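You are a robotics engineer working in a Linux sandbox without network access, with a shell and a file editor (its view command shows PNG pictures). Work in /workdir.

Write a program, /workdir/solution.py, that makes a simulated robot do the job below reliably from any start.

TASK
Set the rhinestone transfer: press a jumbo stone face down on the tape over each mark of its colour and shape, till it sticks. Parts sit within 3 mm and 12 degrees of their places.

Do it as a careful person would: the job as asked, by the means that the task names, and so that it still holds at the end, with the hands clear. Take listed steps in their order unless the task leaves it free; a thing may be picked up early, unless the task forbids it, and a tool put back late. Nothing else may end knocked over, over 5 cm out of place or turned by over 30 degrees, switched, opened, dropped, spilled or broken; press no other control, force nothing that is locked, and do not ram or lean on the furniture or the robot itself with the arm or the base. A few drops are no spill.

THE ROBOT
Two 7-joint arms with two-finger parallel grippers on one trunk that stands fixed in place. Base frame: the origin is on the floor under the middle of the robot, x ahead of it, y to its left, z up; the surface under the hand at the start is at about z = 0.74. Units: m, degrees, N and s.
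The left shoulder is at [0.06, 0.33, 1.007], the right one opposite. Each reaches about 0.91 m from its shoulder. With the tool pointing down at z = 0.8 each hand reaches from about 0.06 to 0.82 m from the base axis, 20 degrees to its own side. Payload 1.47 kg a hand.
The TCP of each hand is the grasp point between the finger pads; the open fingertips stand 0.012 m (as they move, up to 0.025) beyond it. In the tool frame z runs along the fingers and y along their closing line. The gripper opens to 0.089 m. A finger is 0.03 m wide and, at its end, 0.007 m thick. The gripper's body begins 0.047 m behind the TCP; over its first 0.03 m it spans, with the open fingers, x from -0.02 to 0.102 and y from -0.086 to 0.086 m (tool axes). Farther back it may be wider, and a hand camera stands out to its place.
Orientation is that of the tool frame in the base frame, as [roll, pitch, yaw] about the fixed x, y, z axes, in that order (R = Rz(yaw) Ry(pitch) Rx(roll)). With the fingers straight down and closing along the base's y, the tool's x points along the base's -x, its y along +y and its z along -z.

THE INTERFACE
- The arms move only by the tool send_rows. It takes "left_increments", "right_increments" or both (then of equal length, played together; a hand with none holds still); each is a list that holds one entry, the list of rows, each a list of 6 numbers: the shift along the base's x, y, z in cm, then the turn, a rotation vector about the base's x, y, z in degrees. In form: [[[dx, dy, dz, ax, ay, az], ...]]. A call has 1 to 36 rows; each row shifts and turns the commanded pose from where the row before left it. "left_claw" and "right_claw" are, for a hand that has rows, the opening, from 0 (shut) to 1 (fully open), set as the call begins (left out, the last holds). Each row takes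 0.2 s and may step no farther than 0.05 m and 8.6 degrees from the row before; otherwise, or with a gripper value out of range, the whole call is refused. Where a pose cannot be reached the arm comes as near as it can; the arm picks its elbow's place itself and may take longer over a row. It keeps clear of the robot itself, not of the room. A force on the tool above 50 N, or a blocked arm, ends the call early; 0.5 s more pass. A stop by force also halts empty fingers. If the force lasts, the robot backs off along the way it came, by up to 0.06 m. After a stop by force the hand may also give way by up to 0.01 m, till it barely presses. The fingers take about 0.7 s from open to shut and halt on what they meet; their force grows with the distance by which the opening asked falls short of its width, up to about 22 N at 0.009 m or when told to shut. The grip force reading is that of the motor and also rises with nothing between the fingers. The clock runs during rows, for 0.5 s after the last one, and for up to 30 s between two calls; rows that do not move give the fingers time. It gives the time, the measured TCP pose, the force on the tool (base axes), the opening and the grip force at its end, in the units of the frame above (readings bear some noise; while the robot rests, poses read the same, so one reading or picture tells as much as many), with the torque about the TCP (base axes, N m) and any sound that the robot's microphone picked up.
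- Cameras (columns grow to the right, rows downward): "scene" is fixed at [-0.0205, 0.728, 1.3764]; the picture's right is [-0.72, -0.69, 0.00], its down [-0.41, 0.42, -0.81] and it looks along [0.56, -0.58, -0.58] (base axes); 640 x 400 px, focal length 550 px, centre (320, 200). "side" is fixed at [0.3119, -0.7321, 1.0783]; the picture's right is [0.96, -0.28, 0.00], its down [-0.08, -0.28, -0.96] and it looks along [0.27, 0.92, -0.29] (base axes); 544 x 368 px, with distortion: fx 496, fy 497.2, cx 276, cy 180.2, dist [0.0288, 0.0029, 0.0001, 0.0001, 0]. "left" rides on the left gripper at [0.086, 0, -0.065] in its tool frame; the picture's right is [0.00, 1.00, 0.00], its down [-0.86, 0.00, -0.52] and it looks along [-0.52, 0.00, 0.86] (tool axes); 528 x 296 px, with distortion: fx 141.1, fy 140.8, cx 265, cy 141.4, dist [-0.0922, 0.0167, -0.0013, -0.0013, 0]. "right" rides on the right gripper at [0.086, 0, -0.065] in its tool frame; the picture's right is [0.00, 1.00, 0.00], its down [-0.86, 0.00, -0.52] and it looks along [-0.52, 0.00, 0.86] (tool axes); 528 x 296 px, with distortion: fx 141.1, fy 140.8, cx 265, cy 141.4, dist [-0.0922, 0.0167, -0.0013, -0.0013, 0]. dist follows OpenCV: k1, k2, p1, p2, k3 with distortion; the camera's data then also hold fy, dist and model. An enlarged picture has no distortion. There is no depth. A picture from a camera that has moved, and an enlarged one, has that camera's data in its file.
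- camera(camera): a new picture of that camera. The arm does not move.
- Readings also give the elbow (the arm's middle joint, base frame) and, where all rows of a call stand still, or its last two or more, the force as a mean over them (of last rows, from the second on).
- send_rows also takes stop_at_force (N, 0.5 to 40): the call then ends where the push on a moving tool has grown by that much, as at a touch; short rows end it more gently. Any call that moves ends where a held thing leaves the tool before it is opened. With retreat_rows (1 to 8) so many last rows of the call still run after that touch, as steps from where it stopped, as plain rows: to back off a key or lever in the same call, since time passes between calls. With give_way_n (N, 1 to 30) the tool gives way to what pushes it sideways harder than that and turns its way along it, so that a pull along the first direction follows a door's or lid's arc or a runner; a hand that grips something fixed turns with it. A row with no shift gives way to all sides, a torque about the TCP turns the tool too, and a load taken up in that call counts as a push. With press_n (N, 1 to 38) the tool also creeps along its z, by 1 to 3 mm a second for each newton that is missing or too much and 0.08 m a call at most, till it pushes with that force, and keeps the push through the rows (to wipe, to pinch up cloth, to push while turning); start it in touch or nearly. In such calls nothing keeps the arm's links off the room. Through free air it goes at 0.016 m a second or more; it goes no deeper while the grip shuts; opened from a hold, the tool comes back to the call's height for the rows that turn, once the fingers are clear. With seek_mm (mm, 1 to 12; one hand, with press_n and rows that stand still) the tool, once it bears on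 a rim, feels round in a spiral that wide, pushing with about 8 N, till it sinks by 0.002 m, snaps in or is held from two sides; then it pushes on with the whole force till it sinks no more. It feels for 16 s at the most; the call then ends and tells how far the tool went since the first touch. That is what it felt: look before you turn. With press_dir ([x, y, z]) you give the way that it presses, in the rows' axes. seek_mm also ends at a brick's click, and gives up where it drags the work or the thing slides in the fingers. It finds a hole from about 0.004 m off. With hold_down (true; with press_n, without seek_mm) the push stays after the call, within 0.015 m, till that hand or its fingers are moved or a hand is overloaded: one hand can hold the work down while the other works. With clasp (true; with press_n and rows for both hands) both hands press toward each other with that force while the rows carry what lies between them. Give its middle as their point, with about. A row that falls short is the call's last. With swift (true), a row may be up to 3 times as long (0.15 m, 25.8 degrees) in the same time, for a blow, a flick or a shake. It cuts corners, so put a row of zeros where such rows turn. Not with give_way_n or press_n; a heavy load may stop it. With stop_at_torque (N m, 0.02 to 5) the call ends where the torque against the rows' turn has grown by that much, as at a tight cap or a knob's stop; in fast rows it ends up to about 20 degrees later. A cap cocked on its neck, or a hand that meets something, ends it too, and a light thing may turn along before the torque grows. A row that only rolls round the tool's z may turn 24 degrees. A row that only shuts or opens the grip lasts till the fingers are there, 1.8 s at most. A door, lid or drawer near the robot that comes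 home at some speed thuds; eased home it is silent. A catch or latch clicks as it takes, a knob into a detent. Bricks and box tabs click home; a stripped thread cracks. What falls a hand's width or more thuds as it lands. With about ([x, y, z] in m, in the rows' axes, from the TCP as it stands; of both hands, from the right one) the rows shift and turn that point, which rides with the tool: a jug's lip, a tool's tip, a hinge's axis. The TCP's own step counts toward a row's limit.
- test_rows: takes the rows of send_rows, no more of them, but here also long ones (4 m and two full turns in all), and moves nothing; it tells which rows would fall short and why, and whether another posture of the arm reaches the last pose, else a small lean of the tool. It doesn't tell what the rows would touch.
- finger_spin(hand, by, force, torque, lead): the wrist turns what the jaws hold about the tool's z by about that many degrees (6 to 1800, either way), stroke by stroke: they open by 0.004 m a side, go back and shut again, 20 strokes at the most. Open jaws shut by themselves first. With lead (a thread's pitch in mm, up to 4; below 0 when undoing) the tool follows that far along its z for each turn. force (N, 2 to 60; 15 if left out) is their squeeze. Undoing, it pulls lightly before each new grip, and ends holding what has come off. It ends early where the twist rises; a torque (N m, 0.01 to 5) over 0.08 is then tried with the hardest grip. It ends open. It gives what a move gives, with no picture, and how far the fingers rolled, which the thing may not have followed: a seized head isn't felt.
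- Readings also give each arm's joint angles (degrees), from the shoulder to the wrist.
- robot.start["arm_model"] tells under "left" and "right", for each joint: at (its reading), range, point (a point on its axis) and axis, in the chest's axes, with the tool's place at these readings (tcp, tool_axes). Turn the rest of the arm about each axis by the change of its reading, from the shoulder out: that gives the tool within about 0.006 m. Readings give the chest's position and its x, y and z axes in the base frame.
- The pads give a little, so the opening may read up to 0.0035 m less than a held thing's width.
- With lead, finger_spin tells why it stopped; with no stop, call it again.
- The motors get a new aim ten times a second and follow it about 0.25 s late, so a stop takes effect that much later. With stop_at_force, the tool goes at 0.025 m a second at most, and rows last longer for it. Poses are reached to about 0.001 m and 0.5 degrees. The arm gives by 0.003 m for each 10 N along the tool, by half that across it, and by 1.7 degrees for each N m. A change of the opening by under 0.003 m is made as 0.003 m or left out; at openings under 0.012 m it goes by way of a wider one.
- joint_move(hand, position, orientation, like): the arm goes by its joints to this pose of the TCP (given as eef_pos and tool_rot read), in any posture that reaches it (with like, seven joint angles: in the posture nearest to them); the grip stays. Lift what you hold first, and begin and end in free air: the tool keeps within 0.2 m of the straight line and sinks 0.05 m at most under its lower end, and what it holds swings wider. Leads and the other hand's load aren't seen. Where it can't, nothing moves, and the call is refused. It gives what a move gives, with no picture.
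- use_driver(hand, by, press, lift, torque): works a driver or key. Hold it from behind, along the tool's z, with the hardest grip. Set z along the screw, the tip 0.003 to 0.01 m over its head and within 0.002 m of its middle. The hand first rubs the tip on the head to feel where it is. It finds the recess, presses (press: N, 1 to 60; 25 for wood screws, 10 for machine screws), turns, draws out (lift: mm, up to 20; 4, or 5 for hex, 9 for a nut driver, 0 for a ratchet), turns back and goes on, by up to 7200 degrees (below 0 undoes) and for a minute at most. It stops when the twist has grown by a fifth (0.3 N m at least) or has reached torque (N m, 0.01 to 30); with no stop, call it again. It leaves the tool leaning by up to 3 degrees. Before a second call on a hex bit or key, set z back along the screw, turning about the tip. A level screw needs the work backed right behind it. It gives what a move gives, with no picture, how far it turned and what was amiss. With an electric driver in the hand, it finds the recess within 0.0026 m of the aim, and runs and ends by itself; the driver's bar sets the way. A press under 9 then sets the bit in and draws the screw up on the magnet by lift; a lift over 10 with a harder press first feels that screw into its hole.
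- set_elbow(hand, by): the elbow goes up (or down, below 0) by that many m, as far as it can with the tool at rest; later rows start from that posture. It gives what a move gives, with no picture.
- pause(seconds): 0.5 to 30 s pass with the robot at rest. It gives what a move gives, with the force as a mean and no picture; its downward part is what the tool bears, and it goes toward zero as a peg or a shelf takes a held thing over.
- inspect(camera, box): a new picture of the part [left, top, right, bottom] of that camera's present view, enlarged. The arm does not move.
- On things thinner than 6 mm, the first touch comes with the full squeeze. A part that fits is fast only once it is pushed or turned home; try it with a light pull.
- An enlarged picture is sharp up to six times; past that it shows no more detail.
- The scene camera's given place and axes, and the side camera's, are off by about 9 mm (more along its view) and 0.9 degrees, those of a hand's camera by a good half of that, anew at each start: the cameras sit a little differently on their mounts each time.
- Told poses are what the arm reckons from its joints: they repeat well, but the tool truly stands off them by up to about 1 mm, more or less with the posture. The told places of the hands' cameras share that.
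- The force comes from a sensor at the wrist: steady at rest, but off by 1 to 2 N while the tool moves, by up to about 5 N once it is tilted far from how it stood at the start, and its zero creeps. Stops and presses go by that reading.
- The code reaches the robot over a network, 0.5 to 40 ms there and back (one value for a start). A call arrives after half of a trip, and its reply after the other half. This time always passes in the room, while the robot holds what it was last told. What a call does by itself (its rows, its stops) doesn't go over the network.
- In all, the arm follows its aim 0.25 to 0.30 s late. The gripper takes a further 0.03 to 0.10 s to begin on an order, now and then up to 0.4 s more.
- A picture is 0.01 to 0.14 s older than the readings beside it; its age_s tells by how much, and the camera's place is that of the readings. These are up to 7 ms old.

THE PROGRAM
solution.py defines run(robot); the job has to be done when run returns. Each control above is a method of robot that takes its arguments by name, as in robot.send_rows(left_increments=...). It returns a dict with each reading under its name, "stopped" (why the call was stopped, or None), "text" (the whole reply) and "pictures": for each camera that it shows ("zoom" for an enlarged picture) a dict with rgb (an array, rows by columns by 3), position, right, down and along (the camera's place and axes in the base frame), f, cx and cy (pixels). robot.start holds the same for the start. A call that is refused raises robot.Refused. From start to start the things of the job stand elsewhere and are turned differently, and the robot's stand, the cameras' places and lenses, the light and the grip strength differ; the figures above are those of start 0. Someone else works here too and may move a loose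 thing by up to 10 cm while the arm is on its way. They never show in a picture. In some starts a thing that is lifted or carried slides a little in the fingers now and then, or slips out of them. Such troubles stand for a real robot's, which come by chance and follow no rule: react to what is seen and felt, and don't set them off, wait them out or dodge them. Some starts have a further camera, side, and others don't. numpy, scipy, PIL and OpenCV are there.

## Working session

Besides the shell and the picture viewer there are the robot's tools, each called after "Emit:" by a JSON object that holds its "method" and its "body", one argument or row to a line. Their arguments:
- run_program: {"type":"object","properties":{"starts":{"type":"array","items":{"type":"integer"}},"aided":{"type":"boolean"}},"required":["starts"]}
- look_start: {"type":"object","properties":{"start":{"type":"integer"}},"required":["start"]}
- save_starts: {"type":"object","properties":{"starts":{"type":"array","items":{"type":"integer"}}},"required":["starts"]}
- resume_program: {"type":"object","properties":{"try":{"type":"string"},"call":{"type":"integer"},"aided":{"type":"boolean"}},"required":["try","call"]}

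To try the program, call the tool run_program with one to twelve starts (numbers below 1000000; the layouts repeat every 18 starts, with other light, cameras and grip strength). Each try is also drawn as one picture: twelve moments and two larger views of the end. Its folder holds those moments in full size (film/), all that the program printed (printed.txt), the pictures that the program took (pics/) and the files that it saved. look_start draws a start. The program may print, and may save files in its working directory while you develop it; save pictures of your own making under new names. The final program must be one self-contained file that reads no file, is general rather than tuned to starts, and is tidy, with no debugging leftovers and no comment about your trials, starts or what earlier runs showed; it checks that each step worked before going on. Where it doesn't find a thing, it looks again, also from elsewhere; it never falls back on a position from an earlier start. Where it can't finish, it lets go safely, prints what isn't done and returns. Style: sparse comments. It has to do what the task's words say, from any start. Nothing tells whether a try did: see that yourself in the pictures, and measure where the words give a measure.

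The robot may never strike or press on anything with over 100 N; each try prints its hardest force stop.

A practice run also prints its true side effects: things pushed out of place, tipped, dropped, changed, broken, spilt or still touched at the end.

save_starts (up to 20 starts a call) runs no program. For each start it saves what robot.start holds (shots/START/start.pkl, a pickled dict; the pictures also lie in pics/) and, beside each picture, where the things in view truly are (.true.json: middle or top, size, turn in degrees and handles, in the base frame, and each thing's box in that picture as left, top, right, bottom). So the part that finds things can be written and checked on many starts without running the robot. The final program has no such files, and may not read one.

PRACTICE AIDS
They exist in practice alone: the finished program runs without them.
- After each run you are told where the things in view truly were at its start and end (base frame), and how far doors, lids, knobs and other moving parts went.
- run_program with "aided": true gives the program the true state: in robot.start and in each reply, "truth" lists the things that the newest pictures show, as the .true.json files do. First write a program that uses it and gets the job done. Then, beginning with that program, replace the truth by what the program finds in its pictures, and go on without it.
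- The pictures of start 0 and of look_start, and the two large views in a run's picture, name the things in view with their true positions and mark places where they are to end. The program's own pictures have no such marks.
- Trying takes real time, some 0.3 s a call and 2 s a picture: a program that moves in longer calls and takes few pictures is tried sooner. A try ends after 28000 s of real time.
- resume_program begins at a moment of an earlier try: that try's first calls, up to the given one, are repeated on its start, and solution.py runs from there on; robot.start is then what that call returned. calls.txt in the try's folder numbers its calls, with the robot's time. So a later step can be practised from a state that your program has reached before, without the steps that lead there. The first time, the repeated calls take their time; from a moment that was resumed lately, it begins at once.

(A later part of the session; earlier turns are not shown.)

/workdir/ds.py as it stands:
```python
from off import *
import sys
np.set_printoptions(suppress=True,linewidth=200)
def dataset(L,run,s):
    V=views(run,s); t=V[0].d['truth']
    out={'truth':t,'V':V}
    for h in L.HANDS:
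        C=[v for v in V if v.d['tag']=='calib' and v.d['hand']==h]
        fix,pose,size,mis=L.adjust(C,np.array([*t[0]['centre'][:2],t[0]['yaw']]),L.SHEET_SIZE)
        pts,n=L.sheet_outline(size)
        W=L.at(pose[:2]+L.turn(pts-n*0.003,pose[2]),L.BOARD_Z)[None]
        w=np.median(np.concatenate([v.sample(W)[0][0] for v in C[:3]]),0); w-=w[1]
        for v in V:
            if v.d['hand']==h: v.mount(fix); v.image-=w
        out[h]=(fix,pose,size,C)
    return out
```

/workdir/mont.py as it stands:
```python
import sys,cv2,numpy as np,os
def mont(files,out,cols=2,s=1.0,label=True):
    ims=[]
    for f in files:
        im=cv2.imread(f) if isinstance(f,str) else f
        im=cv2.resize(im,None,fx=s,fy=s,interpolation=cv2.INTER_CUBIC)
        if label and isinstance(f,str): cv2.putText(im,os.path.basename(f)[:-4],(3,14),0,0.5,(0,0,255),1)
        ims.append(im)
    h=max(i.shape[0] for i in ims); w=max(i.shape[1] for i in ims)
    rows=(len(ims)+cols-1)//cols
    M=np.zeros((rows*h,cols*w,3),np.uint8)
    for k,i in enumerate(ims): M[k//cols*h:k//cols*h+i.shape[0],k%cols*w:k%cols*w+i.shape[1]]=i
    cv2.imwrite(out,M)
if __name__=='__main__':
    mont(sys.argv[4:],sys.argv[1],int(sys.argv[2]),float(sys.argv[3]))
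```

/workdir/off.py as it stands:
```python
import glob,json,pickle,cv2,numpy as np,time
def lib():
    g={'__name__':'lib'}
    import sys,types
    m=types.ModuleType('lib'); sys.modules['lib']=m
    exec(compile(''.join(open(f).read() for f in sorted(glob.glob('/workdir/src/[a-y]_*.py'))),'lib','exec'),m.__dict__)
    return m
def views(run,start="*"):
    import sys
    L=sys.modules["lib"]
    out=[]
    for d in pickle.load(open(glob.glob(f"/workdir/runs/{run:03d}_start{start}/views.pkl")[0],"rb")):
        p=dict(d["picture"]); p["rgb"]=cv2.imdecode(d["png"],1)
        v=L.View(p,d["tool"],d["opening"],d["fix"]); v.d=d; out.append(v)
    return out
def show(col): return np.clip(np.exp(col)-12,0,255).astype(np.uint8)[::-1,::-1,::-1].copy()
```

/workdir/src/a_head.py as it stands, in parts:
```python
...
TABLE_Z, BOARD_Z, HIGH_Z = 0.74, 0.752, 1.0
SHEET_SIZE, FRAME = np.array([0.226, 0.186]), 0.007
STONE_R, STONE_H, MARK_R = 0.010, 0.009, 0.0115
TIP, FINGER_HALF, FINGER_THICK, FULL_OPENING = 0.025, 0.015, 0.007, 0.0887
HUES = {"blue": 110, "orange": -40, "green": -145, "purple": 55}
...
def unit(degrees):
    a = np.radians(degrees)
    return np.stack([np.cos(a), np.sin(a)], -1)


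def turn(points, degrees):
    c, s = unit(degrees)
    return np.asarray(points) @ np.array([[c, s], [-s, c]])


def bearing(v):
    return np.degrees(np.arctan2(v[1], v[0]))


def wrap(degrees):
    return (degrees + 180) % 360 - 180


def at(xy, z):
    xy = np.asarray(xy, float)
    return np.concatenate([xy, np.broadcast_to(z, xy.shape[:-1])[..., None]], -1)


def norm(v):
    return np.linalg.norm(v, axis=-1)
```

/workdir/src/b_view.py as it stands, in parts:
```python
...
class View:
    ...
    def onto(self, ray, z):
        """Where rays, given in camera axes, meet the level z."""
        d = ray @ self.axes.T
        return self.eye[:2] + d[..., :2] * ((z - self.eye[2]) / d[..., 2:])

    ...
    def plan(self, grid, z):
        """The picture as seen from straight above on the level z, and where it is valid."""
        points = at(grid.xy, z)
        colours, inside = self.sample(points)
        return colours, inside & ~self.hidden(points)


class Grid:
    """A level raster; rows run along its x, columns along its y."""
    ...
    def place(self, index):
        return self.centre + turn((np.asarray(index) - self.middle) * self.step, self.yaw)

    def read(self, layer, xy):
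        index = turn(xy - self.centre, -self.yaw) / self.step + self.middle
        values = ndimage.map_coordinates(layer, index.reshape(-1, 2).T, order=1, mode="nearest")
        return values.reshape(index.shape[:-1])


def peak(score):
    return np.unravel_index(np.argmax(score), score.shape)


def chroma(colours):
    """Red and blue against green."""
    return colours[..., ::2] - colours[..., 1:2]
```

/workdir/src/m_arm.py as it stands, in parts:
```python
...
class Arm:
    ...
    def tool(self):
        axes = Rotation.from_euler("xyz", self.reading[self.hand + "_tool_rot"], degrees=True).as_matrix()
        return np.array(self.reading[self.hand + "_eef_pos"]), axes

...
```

View /workdir/v/m1.png

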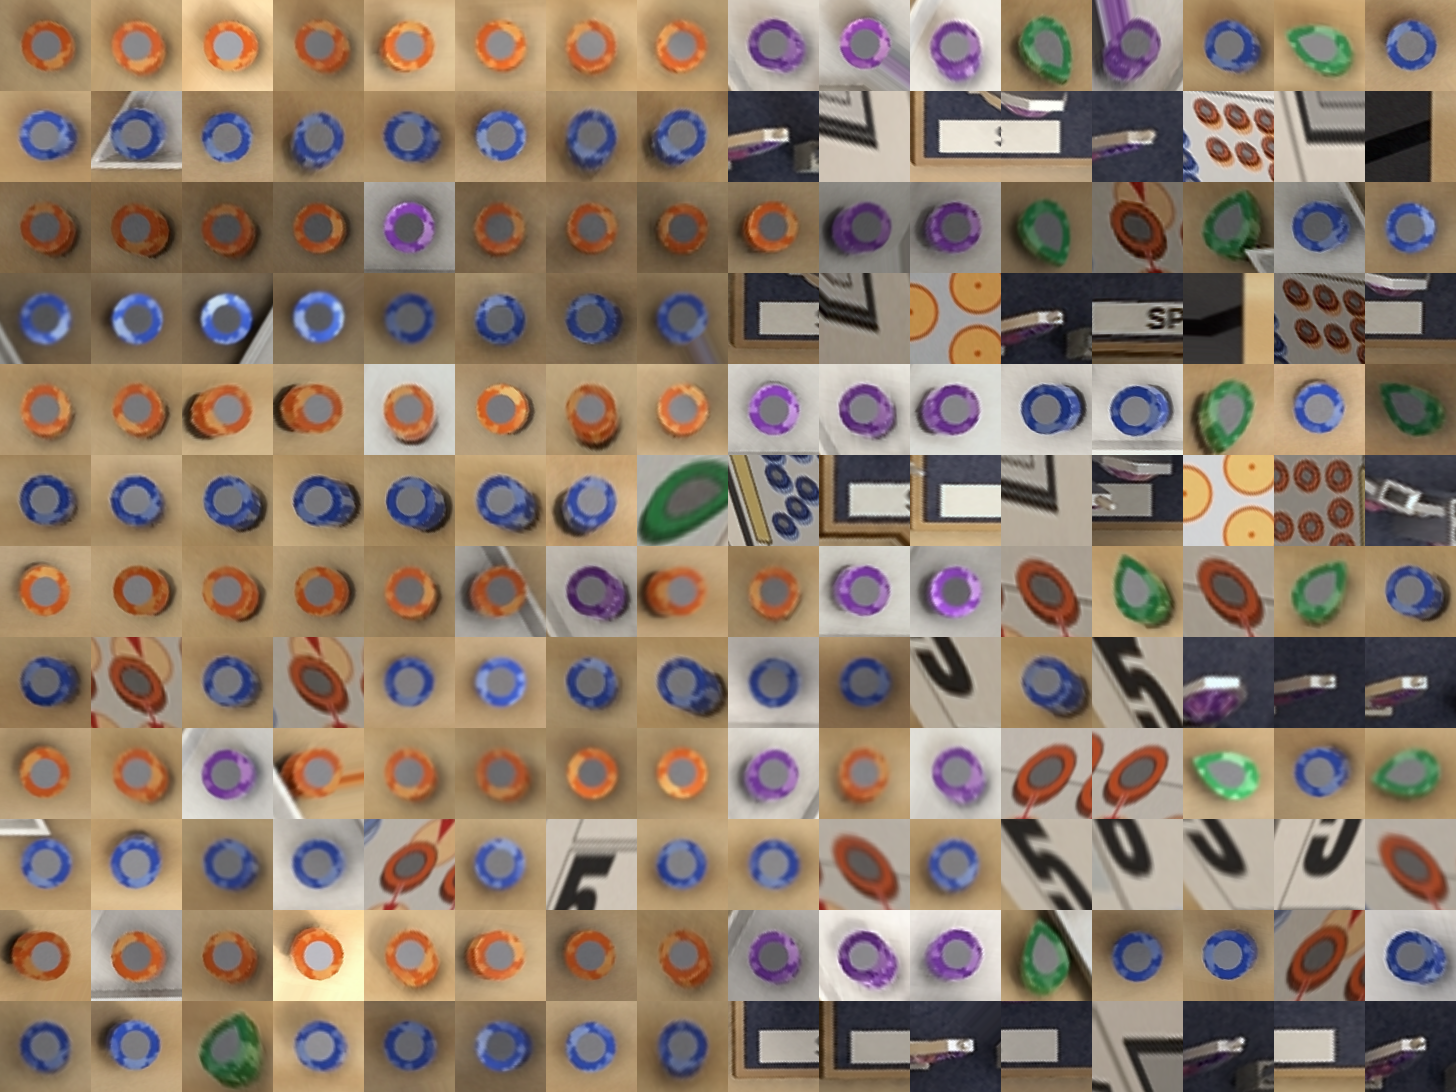

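```bash
cd /workdir; python3 - <<'E'
from ds import *
from mont import mont
L=lib()
ims=[]
for s in (1,4,11,13):
    D=dataset(L,14,s); t=D['truth'][0]
    fix,pose,size,C=D['right']
    for uv in ((-29,-68.5),(27.7,-65),(-16.5,-9.8)):
        xy=pose[:2]+L.turn(np.array(uv)/1e3,pose[2])
        v=min(C,key=lambda v:(not (v.plan(L.Grid(xy,0.018,0.002),0.752)[1].all()), L.norm(v.eye-L.at(xy,0.752))/v.picture['f']))
        im=show(v.plan(L.Grid(xy,0.02,0.000125,pose[2]),0.752)[0]); 
        for k in range(0,321,40): im[k,::4]=0; im[::4,k]=0
        if s in(1,11): ims.append(im)
D=dataset(L,14,1)
mont(ims,'v/m1.png',3,1.2)
E
```

```text
(no output)
```

View /workdir/v/m1.png

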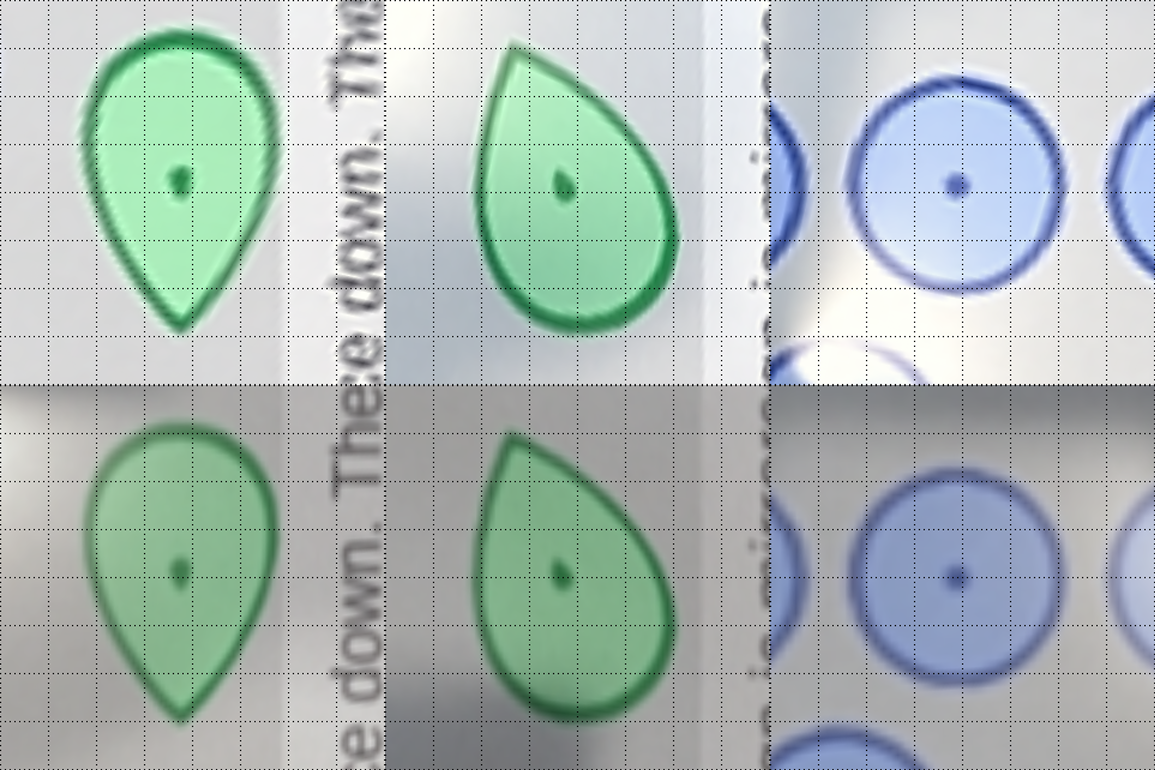

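```bash
cd /workdir; cat > src/d_stones.py <<'E'


# ---------------------------------------------------------------- stones and marks

@dataclass(eq=False)
class Spot:
    """A stone (z is the height of its back) or a mark; `angle` is where a drop points."""
    kind: tuple
    xy: np.ndarray
    angle: float
    z: float = 0.0
    score: float = 0.0
    eye: np.ndarray = None

    @property
    def name(self):
        return "%s %s" % self.kind

    @property
    def is_round(self):
        return self.kind[1] == "round"

    @property
    def rim(self):
        return self.xy + turn(outline(self.kind[1])[0], self.angle)

    def lowered(self, z):
        """The same sighting, taken to lie on another level."""
        return replace(self, xy=self.eye[:2] + (self.xy - self.eye[:2]) * (z - self.eye[2]) / (self.z - self.eye[2]), z=z)


def outline(shape):
    """Points round a stone's girdle and their outward normals."""
    t = np.radians(np.linspace(0, 360, 32, endpoint=False) + 5.6)
    if shape == "round":
        points = STONE_R * np.c_[np.cos(t), np.sin(t)]
    else:
        t = t + 0.35 * np.sin(t)
        points = np.c_[np.cos(t), np.sin(t) * np.sin(t / 2) / 0.77] * DROP_HALF
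    normals = turn(np.roll(points, -1, 0) - np.roll(points, 1, 0), -90)
    return points, normals / norm(normals)[:, None]


def unlike(a, b):
    """Colour distance that makes little of shadows."""
    d = a - b
    return np.sqrt((chroma(d) ** 2).sum(-1) + (0.5 * d.mean(-1)) ** 2)


def colour_name(tint):
    name = min(HUES, key=lambda n: abs(wrap(bearing(tint) - HUES[n])))
    return name if norm(tint) > 0.12 and abs(wrap(bearing(tint) - HUES[name])) < 35 else None


def match(grid, colours, xy, shape, scale, reach):
    """Place, angle and score of an outline that is plain on one side: inside a stone's back, outside a mark."""
    smooth = cv2.GaussianBlur(colours, None, 0.0004 / grid.step)
    points, normals = outline(shape)
    bands = points * scale + np.sign(scale - 1) * normals * np.array([-0.0007, 0.0007, 0.0018])[:, None, None]
    angle, step, swing = 0.0, 0.0007, 15.0
    shifts, turns = round(reach / step), np.arange(24)
    for _ in range(4):
        places = xy + step * (np.indices([2 * shifts + 1] * 2).reshape(2, -1).T - shifts)
        angles = [0.0] if shape == "round" else angle + swing * turns
        probes = np.stack([turn(bands, a) for a in angles], 1)[:, :, None] + places[:, None]
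        rich, plain, plainer = grid.read(smooth, probes)
        score = (np.sqrt(unlike(rich, plain) + 0.05) - np.sqrt(unlike(plain, plainer) + 0.05)).mean(-1)
        a, p = peak(score)
        xy, angle = places[p], angles[a]
        shifts, turns, step, swing = 2, np.arange(-2, 3), step / 2.2, swing / 2.2
    return xy, angle, float(score.max())


def identify(grid, colours, xy, scale, reach, shapes=("round", "drop")):
    """The stone's back or the mark near xy, with the colour found just outside the one or inside the other."""
    (xy, angle, score), shape = max(((match(grid, colours, xy, s, scale, reach), s) for s in shapes),
                                    key=lambda m: m[0][2])
    tints = chroma(grid.read(colours, xy + turn(outline(shape)[0] * 0.8, angle)))
    tint = tints.mean(0)
    even = np.mean(tints @ tint > 0.25 * tint @ tint) > 0.7
    return Spot((colour_name(tint) if even else None, shape), xy, angle, score=score)


def study(view, xy, z, scale=BACK_SCALE, reach=0.002, shapes=("round", "drop")):
    grid = Grid(xy, 0.017 * scale + 0.005 + reach, 0.00025)
    return replace(identify(grid, view.plan(grid, z)[0], xy, scale, reach, shapes), z=z, eye=view.eye)


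def find_stones(view, grid, z):
    """Face-down stones near the level z: a plain grey back ringed by the stone's colour."""
    colours, valid = view.plan(grid, z)
    smooth = cv2.GaussianBlur(colours, None, 0.0006 / grid.step)
    core = cv2.GaussianBlur(colours, None, 0.0016 / grid.step)
    margin = ndimage.distance_transform_edt(np.pad(valid, 1))[1:-1, 1:-1] * grid.step
    rows, columns = np.nonzero((norm(chroma(core)) < 0.2) & (margin > 0.0095))

    def around(radius, count):
        steps = np.round(unit(np.arange(count) * 360 / count) * radius / grid.step).astype(int)
        return smooth[rows + steps[:, :1], columns + steps[:, 1:]]

    ring, middle = around(0.008, 12), core[rows, columns]
    score = (np.sort(np.minimum(unlike(ring, middle), 0.6), 0)[1:7].mean(0) - unlike(around(0.0035, 6), middle).mean(0)
             - 0.5 * norm(chroma(middle))) * (norm(chroma(ring.mean(0) - middle)) > 0.06)
    stones, places = [], grid.xy[rows, columns]
    while len(score) and score.max() > 0.15:
        xy = places[np.argmax(score)]
        score[norm(places - xy) < 0.012] = 0
        stones.append(study(view, xy, z))
    return [s for s in stones if s.score > 0.15]


def merge(sightings):
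    """One stone for each cluster of sightings, its height found from where their rays meet."""
    clusters = []
    for s in sorted(sightings, key=lambda s: -s.score):
        home = next((c for c in clusters if norm(c[0].xy - s.xy) < 0.011), None)
        clusters.append([s]) if home is None else home.append(s)
    stones = []
    for cluster in clusters:
        kinds = [s.kind for s in cluster if s.kind[0]]
        if not kinds:
            continue
        kind = max(kinds, key=kinds.count)
        levels = cluster[0].z + np.arange(-0.008, 0.016, 0.00025)
        scatter = [np.var([s.lowered(z).xy for s in cluster], axis=0).sum() + 1e-3 * (z - cluster[0].z) ** 2 for z in levels]
        z = levels[np.argmin(scatter)]
        z = next((level for level in (TABLE_Z + STONE_H, BOARD_Z + STONE_H) if abs(z - level) < 0.002), z)
        if TABLE_Z + 0.005 < z < BOARD_Z + 0.016:
            angle = bearing(sum(unit(s.angle) * s.score for s in cluster if s.kind[1] == kind[1]))
            stones.append(Spot(kind, np.median([s.lowered(z).xy for s in cluster], 0), angle, z, len(cluster)))
    return stones


def find_marks(views, pose):
    """The sheet's marks, in its own axes."""
    grid = Grid((0, 0), SHEET_SIZE / 2, 0.0004)
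    plans = [view.plan(Grid(pose[:2], SHEET_SIZE / 2, grid.step, pose[2]), BOARD_Z) for view in views]
    weights = [valid[..., None] * np.exp(4 * norm(chroma(c)) - 2 * c.mean(-1))[..., None] for c, valid in plans]
    colours = sum(w * c for w, (c, _) in zip(weights, plans)) / (sum(weights) + 1e-20)
    tinted = cv2.GaussianBlur(np.minimum(norm(chroma(colours)), 0.15), None, 0.005 / grid.step)
    marks = []
    while tinted.max() > 0.08:
        xy = grid.place(peak(tinted))
        marks.append(identify(grid, colours, xy, MARK_SCALE, 0.005))
        tinted[norm(grid.xy - (marks[-1].xy + xy) / 2) < 0.017] = 0
    return [m for m in marks if m.score > 0.2 and m.kind[0]]
E
python3 - <<'E'
s=open('src/a_head.py').read()
s=s.replace('STONE_R, STONE_H, MARK_R = 0.010, 0.009, 0.0115','STONE_R, STONE_H, DROP_HALF = 0.010, 0.009, np.array([0.014, 0.009])\nBACK_SCALE, MARK_SCALE = 0.6, 1.15')
open('src/a_head.py','w').write(s)
s=open('src/b_view.py').read()
a=s.index('    def read('); b=s.index('def peak')
s=s[:a]+'''    def read(self, layer, xy):
        index = (turn(xy - self.centre, -self.yaw) / self.step + self.middle).astype(np.float32)
        flat = index.reshape(-1, index.shape[-2], 2)
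        values = cv2.remap(layer, flat[..., 1], flat[..., 0], cv2.INTER_LINEAR, None, cv2.BORDER_REPLICATE)
        return values.reshape(index.shape[:-1] + layer.shape[2:])


'''+s[b:]
open('src/b_view.py','w').write(s)
E
cat > t3.py <<'E'
from ds import *
from mont import mont
L=lib()
ims=[]
P=np.array([(-16.5,44.7),(-16.5,17.5),(-16.5,-9.8),(-16.5,-37),(-43.7,45),(-69.8,37.8),(-70,10.4),(-44,2.6),(-59,-19.9),(-77,-39.8),(21.8,45),(49.2,45),(76.3,45),(76.3,17.5),(76.3,-9.8),(76.3,-37),(21.8,6.2),(49.2,6.2),(-29,-68.5),(27.7,-65)])/1000
allm=[]
for s in (1,2,4,7,11,13):
    D=dataset(L,14,s)
    for h in L.HANDS:
        fix,pose,size,C=D[h]; t0=time.time()
        M=L.find_marks(C[:3],pose)
        M.sort(key=lambda m:np.argmin(L.norm(P-m.xy)))
        print(s,h,len(M),round(time.time()-t0,1),''.join(m.kind[0][0]+m.kind[1][0] for m in M),'score %.2f %.2f'%(min(m.score for m in M),max(m.score for m in M)),[round(m.angle) for m in M[-2:]])
        if len(M)==20: allm.append([m.xy for m in M])
    T=np.array([t['centre'] for t in D['truth'][1:]])
    t0=time.time(); det=[]
    for v in [v for v in D['V'] if v.d['tag']=='survey']:
        p=v.picture; c=v.onto(np.array([(264-p['cx'])/p['f'],(148-p['cy'])/p['f'],1]),0.75)
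        det+=L.find_stones(v,L.Grid(c,0.28,0.001),0.75)
    S=L.merge(det)
    print(s,'time',round(time.time()-t0,1),len(det),len(S))
    print(' '.join('%s%s%d:%.1f'%(x.kind[0][0],x.kind[1][0],x.score,x.z*1e3-749) for x in S))
    print('err',[round(1e3*min(L.norm(c.xy-t[:2]) for c in S),1).item() for t in T])
a=np.array(allm)*1e3; print(a.mean(0).round(1).tolist(), np.abs(a-a.mean(0)).max((1,2)).round(1))
E
python3 t3.py
```

```text
1 left 16 1.2 brbrbrbrbrbrbrororororororororgd score 0.21 0.25 [0, 180]
1 right 15 1.1 brbrbrbrbrbrbrbrbrororororgdgd score 0.20 0.27 [180, 20]
1 time 3.9 112 25
or3:0.0 pr6:5.0 pr6:2.8 or4:0.0 bd5:0.0 bd5:5.0 pr4:3.0 br4:0.0 bd5:0.0 gd5:0.0 bd4:0.0 bd2:-2.2 or3:-2.2 or3:0.0 bd3:-2.8 bd4:0.0 gd2:0.0 od5:0.0 or2:0.0 bd3:0.0 bd1:0.0 or3:0.0 bd3:0.0 or1:0.0 od1:0.0
err [0.7, 0.7, 1.7, 1.1, 3.7, 1.1, 1.5, 1.9, 0.6, 1.7, 3.1, 2.8, 1.2, 2.7, 1.1]Traceback (most recent call last):
  File "/workdir/t3.py", line 13, in <module>
    print(s,h,len(M),round(time.time()-t0,1),''.join(m.kind[0][0]+m.kind[1][0] for m in M),'score %.2f %.2f'%(min(m.score for m in M),max(m.score for m in M)),[round(m.angle) for m in M[-2:]])
                                                                                                              ~~~^^^^^^^^^^^^^^^^^^^^
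ValueError: min() iterable argument is empty
```

```bash
cd /workdir; python3 - <<'E'
s=open('src/d_stones.py').read()
a=s.index('def match('); b=s.index('def find_stones')
s=s[:a]+'''def back_edge(band):
    """How well an outline parts a plain back from the ring round it."""
    inner, outer = band(0.6, -0.0011), band(0.6, 0.0011)
    back = inner.mean(-2, keepdims=True)
    return (np.sqrt(unlike(outer, inner) + 0.05) - 0.22 - 0.7 * unlike(inner, back)).mean(-1)


def mark_line(band):
    """How well an outline lies on a mark's dark border."""
    inner, line, outer = (band(1.09, offset).mean(-1) for offset in (-0.0016, 0, 0.0016))
    return 2 * np.clip((inner + outer) / 2 - line - 0.25 * abs(inner - outer), -0.1, 0.4).mean(-1)


def match(grid, smooth, xy, shape, measure, reach):
    """Place, angle and score of the outline near xy that does best by this measure."""
    points, normals = outline(shape)
    angle, step, swing = 0.0, 0.0007, 15.0
    shifts, turns = round(reach / step), np.arange(24)

    def band(scale, offset):
        probes = np.stack([turn(points * scale + normals * offset, a) for a in angles])
        return grid.read(smooth, probes[:, None] + places[:, None])

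    for _ in range(4):
        places = xy + step * (np.indices([2 * shifts + 1] * 2).reshape(2, -1).T - shifts)
        angles = [0.0] if shape == "round" else angle + swing * turns
        score = measure(band)
        a, p = peak(score)
        xy, angle = places[p], angles[a]
        shifts, turns, step, swing = 2, np.arange(-2, 3), step / 2.2, swing / 2.2
    return xy, angle, float(score.max())


def identify(grid, colours, xy, measure, reach, shapes=SHAPES):
    """The stone or mark near xy, with its shape and colour."""
    smooth = cv2.GaussianBlur(colours, None, 0.0003 / grid.step)
    (xy, angle, score), shape = max(((match(grid, smooth, xy, s, measure, reach), s) for s in shapes),
                                    key=lambda m: m[0][2])
    tints = chroma(grid.read(smooth, xy + turn(outline(shape)[0] * 0.82, angle)))
    tint = tints.mean(0)
    even = np.mean(tints @ tint > 0.25 * tint @ tint) > 0.7
    return Spot((colour_name(tint) if even else None, shape), xy, angle, score=score)


def study(view, xy, z, measure=back_edge, reach=0.002, shapes=SHAPES):
    grid = Grid(xy, 0.019 + reach, 0.00025)
    return replace(identify(grid, view.plan(grid, z)[0], xy, measure, reach, shapes), z=z, eye=view.eye)


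'''+s[b:]
s=s.replace('xy, MARK_SCALE, 0.005','xy, mark_line, 0.005').replace('m.score > 0.2 and','m.score > 0.08 and')
open('src/d_stones.py','w').write(s)
s=open('src/a_head.py').read()
s=s.replace('BACK_SCALE, MARK_SCALE = 0.6, 1.15','SHAPES = ("round", "drop")')
open('src/a_head.py','w').write(s)
E
python3 t3.py
```

```text
1 left 20 1.0 brbrbrbrbrbrbrbrbrbrororororororororgdgd score 0.32 0.72 [180, 19]
1 right 20 0.9 brbrbrbrbrbrbrbrbrbrororororororororgdgd score 0.28 0.75 [180, 20]
1 time 4.2 148 41
or3:0.0 or4:0.0 pr6:2.8 pr6:5.0 pr4:2.8 or3:0.0 or2:0.0 or4:0.0 or5:0.0 or3:0.0 or1:0.0 br5:0.0 br6:7.2 br4:0.0 br5:0.0 gd5:0.0 br2:0.0 gd2:0.0 br5:0.0 br3:0.0 br4:0.0 br4:0.0 br3:0.0 od5:0.0 bd1:0.0 od1:0.0 bd2:0.0 od1:0.0 od2:0.0 bd1:0.0 od1:0.0 bd1:0.0 od1:0.0 od3:-2.5 od4:-2.0 pd1:0.0 bd1:0.0 od1:0.0 od1:0.0 od1:0.0 bd1:0.0
err [0.6, 1.1, 1.9, 0.9, 3.7, 1.6, 1.0, 1.9, 1.2, 0.7, 0.8, 1.0, 0.7, 1.8, 3.1]
2 left 20 0.9 brbrbrbrbrbrbrbrbrbrododododododododgdgd score 0.09 0.29 [180, 20]
2 right 20 0.9 brbrbrbrbrbrbrbrbrbrororororororororgdgd score 0.32 0.80 [180, 20]
2 time 4.2 171 40
or3:0.0 pr6:2.2 or5:0.0 or5:0.0 or4:0.0 pr3:4.2 pr4:2.0 or2:0.0 or2:0.0 or4:0.0 gd4:0.0 or3:0.0 gd5:0.0 br7:4.0 br2:0.0 br5:0.0 br2:0.0 br3:0.0 br4:0.0 br4:0.0 br5:0.0 br5:0.0 od1:0.0 br7:0.0 od5:0.0 od1:0.0 bd1:0.0 od1:0.0 od1:0.0 bd1:0.0 pd1:0.0 od1:0.0 bd1:0.0 bd1:0.0 or1:0.0 od3:-2.0 bd1:0.0 pd1:0.0 pd1:0.0 pd1:0.0
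err [1.2, 0.7, 1.4, 0.7, 0.2, 1.3, 0.7, 0.6, 1.0, 0.8, 0.2, 0.6, 0.2, 0.9, 0.9]
4 left 20 0.9 brbrbrbrbrbrbrbrbrbrororororororororgdgd score 0.25 0.62 [180, 20]
4 right 20 1.0 brbrbrbrbrbrbrbrbrbrororororororororgdgd score 0.32 0.79 [180, 19]
4 time 4.5 181 37
or4:0.0 pr5:4.2 or3:0.0 pr6:4.2 pr3:4.8 or6:4.2 or5:0.0 or5:0.0 br5:5.0 br5:4.8 or5:0.0 or4:0.0 br3:0.0 or2:0.0 br4:0.0 br4:0.0 gd4:0.0 gd7:0.0 br3:0.0 br2:2.2 br3:0.0 br4:0.0 br3:0.0 gd2:16.8 od3:2.8 bd1:0.0 bd1:0.0 od1:0.0 od1:0.0 bd1:0.0 od5:0.0 od1:0.0 od4:0.0 bd1:0.0 od2:3.5 od1:0.0 od1:0.0
err [0.7, 1.4, 0.8, 2.8, 1.2, 0.4, 0.7, 1.0, 0.3, 0.8, 0.2, 0.5, 0.7, 0.5, 1.3]
7 left 13 1.0 brbrbrbrbrbrbrbrbrbrodgdgd score 0.09 0.27 [180, 20]
7 right 20 1.0 brbrbrbrbrbrbrbrbrbrororororororororgdgd score 0.22 0.66 [180, 19]
7 time 4.2 137 43
or6:0.0 or4:0.0 or4:0.0 pr6:3.5 or5:0.0 pr4:3.8 gd4:0.0 pr5:3.5 or4:3.5 or5:0.0 or3:-3.8 br2:-3.2 or3:0.0 br3:0.0 br5:-2.2 br4:0.0 br2:-2.8 gd2:-2.0 br2:-3.2 br5:3.5 br4:0.0 br6:0.0 br3:0.0 od1:0.0 od1:0.0 od1:0.0 od4:8.0 od1:0.0 od1:0.0 od1:0.0 od1:0.0 or1:0.0 od2:4.0 bd1:0.0 or1:0.0 od3:0.0 or1:0.0 pd1:0.0 od2:3.0 od1:0.0 pd1:0.0 pd1:0.0 pd1:0.0
err [2.1, 1.1, 1.8, 3.5, 1.7, 2.1, 1.4, 1.3, 0.7, 1.8, 2.6, 1.3, 1.1, 2.3, 1.3]
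11 left 20 0.9 brbrbrbrbrbrbrbrbrbrododororododododgdgd score 0.13 0.29 [181, 20]
11 right 20 1.0 brbrbrbrbrbrbrbrbrbrododororodorododgdgd score 0.14 0.32 [180, 20]
11 time 4.8 174 62
or4:0.0 pr6:3.5 pr4:3.2 or5:0.0 or3:-2.2 or5:0.0 or4:0.0 pr5:3.8 or4:0.0 gd4:-2.5 br4:0.0 br4:0.0 br5:0.0 or2:-3.2 or2:-3.2 br5:3.0 br7:0.0 br3:0.0 br3:-3.0 gd3:0.0 od1:0.0 od2:0.0 br3:0.0 br3:0.0 br2:-2.8 or2:0.0 or3:5.2 od1:0.0 od1:0.0 bd1:0.0 od1:0.0 od1:0.0 od1:0.0 od1:0.0 od1:0.0 od1:0.0 bd1:0.0 pd1:0.0 pd2:0.0 bd1:0.0 bd1:0.0 pd1:0.0 pd2:0.0 bd1:0.0 od1:0.0 pd1:0.0 pd1:0.0 pd1:0.0 od1:0.0 od4:-2.0 od2:0.0 pd1:0.0 pd1:0.0 od1:0.0 od1:0.0 od2:7.2 od1:0.0 pd1:0.0 pd1:0.0 pd1:0.0 od1:0.0 bd2:0.0
err [0.9, 0.8, 1.3, 0.9, 1.2, 1.3, 1.8, 0.9, 0.3, 0.5, 0.5, 0.7, 0.2, 0.5, 0.6]
13 left 20 1.0 brbrbrbrbrbrbrbrbrbrororodorororororgdgd score 0.22 0.53 [180, 20]
13 right 20 1.0 brbrbrbrbrbrbrbrbrbrororororororororgdgd score 0.35 0.80 [180, 20]
13 time 4.6 152 40
or4:0.0 or4:0.0 or5:0.0 or4:4.0 or6:0.0 or4:0.0 pr3:4.8 pr4:4.0 or3:0.0 pr4:4.5 or7:0.0 br4:0.0 br4:0.0 gd3:0.0 br4:0.0 br5:4.2 br4:0.0 br6:0.0 br6:0.0 br2:0.0 gd2:0.0 br7:0.0 br3:0.0 od1:0.0 od5:0.0 od1:0.0 bd3:0.0 od2:3.8 pd3:16.8 bd1:0.0 bd1:0.0 bd1:0.0 od4:2.5 od3:0.0 pd1:0.0 od1:0.0 pd1:0.0 pd2:2.0 pd1:0.0 pd1:0.0
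err [0.5, 0.4, 2.1, 0.9, 0.4, 0.1, 1.1, 0.9, 0.3, 0.3, 0.2, 0.4, 0.8, 0.3, 0.5]
[[-16.2, 44.7], [-16.2, 17.7], [-16.2, -9.3], [-16.2, -36.4], [-43.2, 44.7], [-68.9, 37.2], [-68.9, 10.4], [-43.3, 2.8], [-58.1, -19.6], [-75.7, -39.6], [21.6, 45.8], [49.2, 45.9], [74.8, 44.6], [75.5, 18.1], [75.1, -9.5], [75.0, -35.9], [21.0, 7.3], [48.3, 6.7], [-28.7, -67.4], [28.8, -63.2]] [1.1 1.1 5.4 1.1 1.2 1.1 1.1 4.2 4.5 4.  1.1]
```

```bash
cd /workdir; python3 - <<'E'
s=open('src/d_stones.py').read()
a=s.index('def mark_line('); b=s.index('def match(')
s=s[:a]+'''def mark_edge(band):
    """How well an outline parts a mark's dark border from the tape."""
    inner, outer = band(1.15, -0.0008), band(1.15, 0.0011)
    return np.clip(outer.min(-1) - inner.min(-1), -0.1, 0.6).mean(-1)


'''+s[b:]
s=s.replace('mark_line','mark_edge')
open('src/d_stones.py','w').write(s)
E
cat > t3.py <<'E'
from ds import *
from mont import mont
L=lib()
ims=[]
P=np.array([[-16.2, 44.7], [-16.2, 17.7], [-16.2, -9.3], [-16.2, -36.4], [-43.2, 44.7], [-68.9, 37.2], [-68.9, 10.4], [-43.3, 2.8], [-58.1, -19.6], [-75.7, -39.6], [21.6, 45.8], [49.2, 45.9], [74.8, 44.6], [75.5, 18.1], [75.1, -9.5], [75.0, -35.9], [21.0, 7.3], [48.3, 6.7], [-28.7, -67.4], [28.8, -63.2]])/1000
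allm=[]
for s in (1,2,4,7,11,13):
    D=dataset(L,14,s)
    T=np.array([t['centre'] for t in D['truth'][1:]])
    for h in L.HANDS:
        fix,pose,size,C=D[h]; t0=time.time()
        M=L.find_marks(C[:3],pose)
        M.sort(key=lambda m:np.argmin(L.norm(P-m.xy)))
        print(s,h,len(M),round(time.time()-t0,1),''.join(m.kind[0][0]+m.kind[1][0] for m in M),'score %.2f %.2f'%(min(m.score for m in M),max(m.score for m in M)),[round(m.angle) for m in M[-2:]])
        if len(M)==20: allm.append([m.xy for m in M])
        out=[]
        for v in [v for v in D['V'] if v.d['tag']=='close' and v.d['hand']==h]:
            t=T[np.argmin(L.norm(T[:,:2]-v.tool[0][:2]-[0.02,0]))]
            x=L.study(v,t[:2],0.749 if t[2]<0.746 else 0.753)
            out.append('%s%s %.2f (%.1f %.1f)'%(x.kind[0][0],x.kind[1][0],x.score,*(x.xy-t[:2])*1e3))
        print('   close',' '.join(out))
    det=[]
    for v in [v for v in D['V'] if v.d['tag']=='survey']:
        p=v.picture; c=v.onto(np.array([(264-p['cx'])/p['f'],(148-p['cy'])/p['f'],1]),0.75)
        det+=L.find_stones(v,L.Grid(c,0.28,0.001),0.75)
    good=[d for d in det if min(L.norm(T[:,:2]-d.xy))<0.008]
    odd=[d for d in det if d.kind not in (('blue','round'),('orange','round'),('purple','round'),('green','drop'))]
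    print('  true',np.percentile([d.score for d in good],[0,5,25,50]).round(2),len(good),'odd',np.percentile([d.score for d in odd],[50,75,90,100]).round(2),len(odd))
a=np.array(allm)*1e3; print(a.mean(0).round(1).tolist(), np.abs(a-a.mean(0)).max((1,2)).round(1))
E
python3 t3.py
```

```text
1 left 26 1.1 brbrbrbrbrbrodbrbrbrbrorororodorodorodorododororgdgd score 0.08 0.60 [180, 20]
   close br 0.51 (-0.4 0.4) br 0.51 (-1.4 0.1) br 0.55 (-1.0 0.1) br 0.56 (-1.3 0.1)
1 right 27 1.0 brbrbrbrbrbrodbrododbrbrbrodorororodororodorodororgdgd score 0.08 0.60 [180, 20]
   close or 0.73 (1.6 0.1) or 0.75 (1.6 0.2) or 0.71 (1.7 -0.8) or 0.72 (1.3 0.1)
  true [0.35 0.42 0.46 0.52] 53 odd [0.26 0.3  0.32 0.42] 61
2 left 30 1.0 brbrbrbrbrbrodbrododbrbrbrododorororodorodorodorododororgdgd score 0.08 0.45 [180, 20]
   close br 0.53 (0.2 -0.4) br 0.54 (-0.1 -0.7) br 0.54 (-0.3 -1.4)
2 right 30 0.9 brbrbrbrbrbrodbrododbrbrbrododorororodorododorodorodororgdgd score 0.09 0.60 [180, 20]
   close br 0.54 (0.9 0.4) br 0.53 (1.3 0.7) or 0.70 (-0.1 -0.6) or 0.71 (0.6 -0.1) or 0.67 (-0.5 -0.6)
  true [0.32 0.35 0.42 0.48] 61 odd [0.26 0.31 0.33 0.44] 76
4 left 30 1.0 brbrbrbrbrbrododbrododbrbrbrododorororodororodorododororgdgd score 0.08 0.60 [180, 20]
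   close br 0.49 (0.3 -0.5) br 0.51 (0.0 -0.8) br 0.53 (0.7 -0.3)
4 right 26 1.0 brbrbrbrbrbrodbrodododbrbrbrorororororodorodororgdgd score 0.10 0.60 [180, 20]
   close br 0.53 (-0.7 0.3) or 0.70 (-1.2 0.1) or 0.69 (-0.5 0.6) or 0.68 (-1.0 0.1) or 0.65 (-0.3 0.0)
  true [0.36 0.39 0.45 0.53] 58 odd [0.2  0.27 0.33 0.41] 85
7 left 27 1.1 brbrbrbrbrbrodbrododbrbrbrododorororodorororodororgdgd score 0.09 0.40 [180, 20]
   close br 0.49 (0.6 0.3) br 0.50 (0.4 -0.5) br 0.53 (1.1 0.8)
7 right 28 1.1 brbrbrbrbrbrododbrodbrbrbrodorororodorodorodorodororgdgd score 0.08 0.59 [180, 20]
   close br 0.53 (-0.8 -1.3) or 0.70 (-0.2 -1.8) or 0.69 (-0.8 -1.4) or 0.64 (-0.2 -1.2) or 0.65 (-0.5 -1.2)
  true [0.26 0.34 0.4  0.51] 61 odd [0.25 0.32 0.34 0.39] 45
11 left 27 1.0 brbrbrbrbrbrodbrbrbrbrodorororodorodorodorododororgdgd score 0.09 0.50 [180, 20]
   close or 0.69 (-0.2 0.8) br 0.50 (-0.1 0.6) br 0.54 (0.2 0.4) br 0.55 (-0.5 0.7)
11 right 27 1.0 brbrbrbrbrbrodbrbrbrbrododorororodorodorodorodororgdgd score 0.08 0.49 [180, 20]
   close br 0.51 (-0.6 -1.5) or 0.69 (0.1 -1.5) or 0.69 (-0.6 -1.0) or 0.68 (-0.8 -0.9)
  true [0.33 0.38 0.42 0.47] 55 odd [0.25 0.28 0.32 0.45] 81
13 left 28 1.0 brbrbrbrbrbrodbrododbrbrbrodorororodorododororodororgdgd score 0.08 0.59 [180, 20]
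   close or 0.70 (0.5 -0.6) br 0.55 (0.1 -0.3) br 0.56 (0.1 -0.4) br 0.58 (-0.1 -0.3)
13 right 30 1.0 brbrbrbrbrbrodbrodododbrbrbrodorororodorodorodorododororgdgd score 0.09 0.60 [180, 20]
   close or 0.71 (-0.3 0.4) or 0.69 (0.1 0.7) or 0.75 (0.2 0.2) or 0.65 (0.1 1.2)
  true [0.3  0.33 0.45 0.52] 68 odd [0.29 0.34 0.36 0.43] 54/workdir/t3.py:29: RuntimeWarning: Mean of empty slice.
  a=np.array(allm)*1e3; print(a.mean(0).round(1).tolist(), np.abs(a-a.mean(0)).max((1,2)).round(1))
numpy/_core/_methods.py:144: RuntimeWarning: invalid value encountered in scalar divide
  ret = ret.dtype.type(ret / rcount)
Traceback (most recent call last):
  File "/workdir/t3.py", line 29, in <module>
    a=np.array(allm)*1e3; print(a.mean(0).round(1).tolist(), np.abs(a-a.mean(0)).max((1,2)).round(1))
                                                             ~~~~~~~~~~~~~~~~~~~~~~~^^^^^^^
numpy.exceptions.AxisError: axis 1 is out of bounds for array of dimension 1
```

```bash
cd /workdir; sed -i 's/m.score > 0.08 and/m.score > 0.22 and/; s/if s.score > 0.15\]/if s.score > 0.3]/' src/d_stones.py
python3 - <<'E'
s=open('t3.py').read()
a=s.index('        out=[]'); b=s.index('a=np.array(allm)')
open('t4.py','w').write(s[:a]+s[b:])
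E
python3 t4.py; cat src/d_stones.py | sed -n 50,110p
```

```text
1 left 20 1.1 brbrbrbrbrbrbrbrbrbrororororororororgdgd score 0.52 0.60 [180, 20]
1 right 20 1.0 brbrbrbrbrbrbrbrbrbrororororororororgdgd score 0.54 0.60 [180, 20]
2 left 20 0.9 brbrbrbrbrbrbrbrbrbrororororororororgdgd score 0.27 0.45 [180, 20]
2 right 20 1.0 brbrbrbrbrbrbrbrbrbrororororororororgdgd score 0.54 0.60 [180, 20]
4 left 20 0.9 brbrbrbrbrbrbrbrbrbrororororororororgdgd score 0.46 0.60 [180, 20]
4 right 20 1.0 brbrbrbrbrbrbrbrbrbrororororororororgdgd score 0.53 0.60 [180, 20]
7 left 20 1.0 brbrbrbrbrbrbrbrbrbrororororororororgdgd score 0.25 0.40 [180, 20]
7 right 20 0.9 brbrbrbrbrbrbrbrbrbrororororororororgdgd score 0.41 0.59 [180, 20]
11 left 20 0.9 brbrbrbrbrbrbrbrbrbrororororororororgdgd score 0.29 0.50 [180, 20]
11 right 20 1.0 brbrbrbrbrbrbrbrbrbrororororororororgdgd score 0.28 0.49 [180, 20]
13 left 20 1.0 brbrbrbrbrbrbrbrbrbrororororororororgdgd score 0.43 0.59 [180, 20]
13 right 20 1.0 brbrbrbrbrbrbrbrbrbrororororororororgdgd score 0.56 0.60 [180, 20]
[[-16.2, 44.7], [-16.2, 17.7], [-16.2, -9.4], [-16.3, -36.4], [-43.2, 44.7], [-68.9, 37.1], [-69.0, 10.4], [-43.3, 2.8], [-58.2, -19.6], [-75.7, -39.6], [21.5, 44.6], [48.6, 44.7], [75.7, 44.7], [75.6, 17.6], [75.6, -9.3], [75.6, -36.3], [21.5, 6.8], [48.6, 6.8], [-28.8, -67.4], [28.8, -63.2]] [0.2 0.5 0.3 0.5 0.6 0.3 0.3 0.2 0.3 0.3 0.3 0.4]
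def colour_name(tint):
    name = min(HUES, key=lambda n: abs(wrap(bearing(tint) - HUES[n])))
    return name if norm(tint) > 0.12 and abs(wrap(bearing(tint) - HUES[name])) < 35 else None


def back_edge(band):
    """How well an outline parts a plain back from the ring round it."""
    inner, outer = band(0.6, -0.0011), band(0.6, 0.0011)
    back = inner.mean(-2, keepdims=True)
    return (np.sqrt(unlike(outer, inner) + 0.05) - 0.22 - 0.7 * unlike(inner, back)).mean(-1)


def mark_edge(band):
    """How well an outline parts a mark's dark border from the tape."""
    inner, outer = band(1.15, -0.0008), band(1.15, 0.0011)
    return np.clip(outer.min(-1) - inner.min(-1), -0.1, 0.6).mean(-1)


def match(grid, smooth, xy, shape, measure, reach):
    """Place, angle and score of the outline near xy that does best by this measure."""
    points, normals = outline(shape)
    angle, step, swing = 0.0, 0.0007, 15.0
    shifts, turns = round(reach / step), np.arange(24)

    def band(scale, offset):
        probes = np.stack([turn(points * scale + normals * offset, a) for a in angles])
        return grid.read(smooth, probes[:, None] + places[:, None])

    for _ in range(4):
        places = xy + step * (np.indices([2 * shifts + 1] * 2).reshape(2, -1).T - shifts)
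        angles = [0.0] if shape == "round" else angle + swing * turns
        score = measure(band)
        a, p = peak(score)
        xy, angle = places[p], angles[a]
        shifts, turns, step, swing = 2, np.arange(-2, 3), step / 2.2, swing / 2.2
    return xy, angle, float(score.max())


def identify(grid, colours, xy, measure, reach, shapes=SHAPES):
    """The stone or mark near xy, with its shape and colour."""
    smooth = cv2.GaussianBlur(colours, None, 0.0003 / grid.step)
    (xy, angle, score), shape = max(((match(grid, smooth, xy, s, measure, reach), s) for s in shapes),
                                    key=lambda m: m[0][2])
    tints = chroma(grid.read(smooth, xy + turn(outline(shape)[0] * 0.82, angle)))
    tint = tints.mean(0)
    even = np.mean(tints @ tint > 0.25 * tint @ tint) > 0.7
    return Spot((colour_name(tint) if even else None, shape), xy, angle, score=score)


def study(view, xy, z, measure=back_edge, reach=0.002, shapes=SHAPES):
    grid = Grid(xy, 0.019 + reach, 0.00025)
    return replace(identify(grid, view.plan(grid, z)[0], xy, measure, reach, shapes), z=z, eye=view.eye)


def find_stones(view, grid, z):
    """Face-down stones near the level z: a plain grey back ringed by the stone's colour."""
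    colours, valid = view.plan(grid, z)
    smooth = cv2.GaussianBlur(colours, None, 0.0006 / grid.step)
    core = cv2.GaussianBlur(colours, None, 0.0016 / grid.step)
    margin = ndimage.distance_transform_edt(np.pad(valid, 1))[1:-1, 1:-1] * grid.step
    rows, columns = np.nonzero((norm(chroma(core)) < 0.2) & (margin > 0.0095))
```

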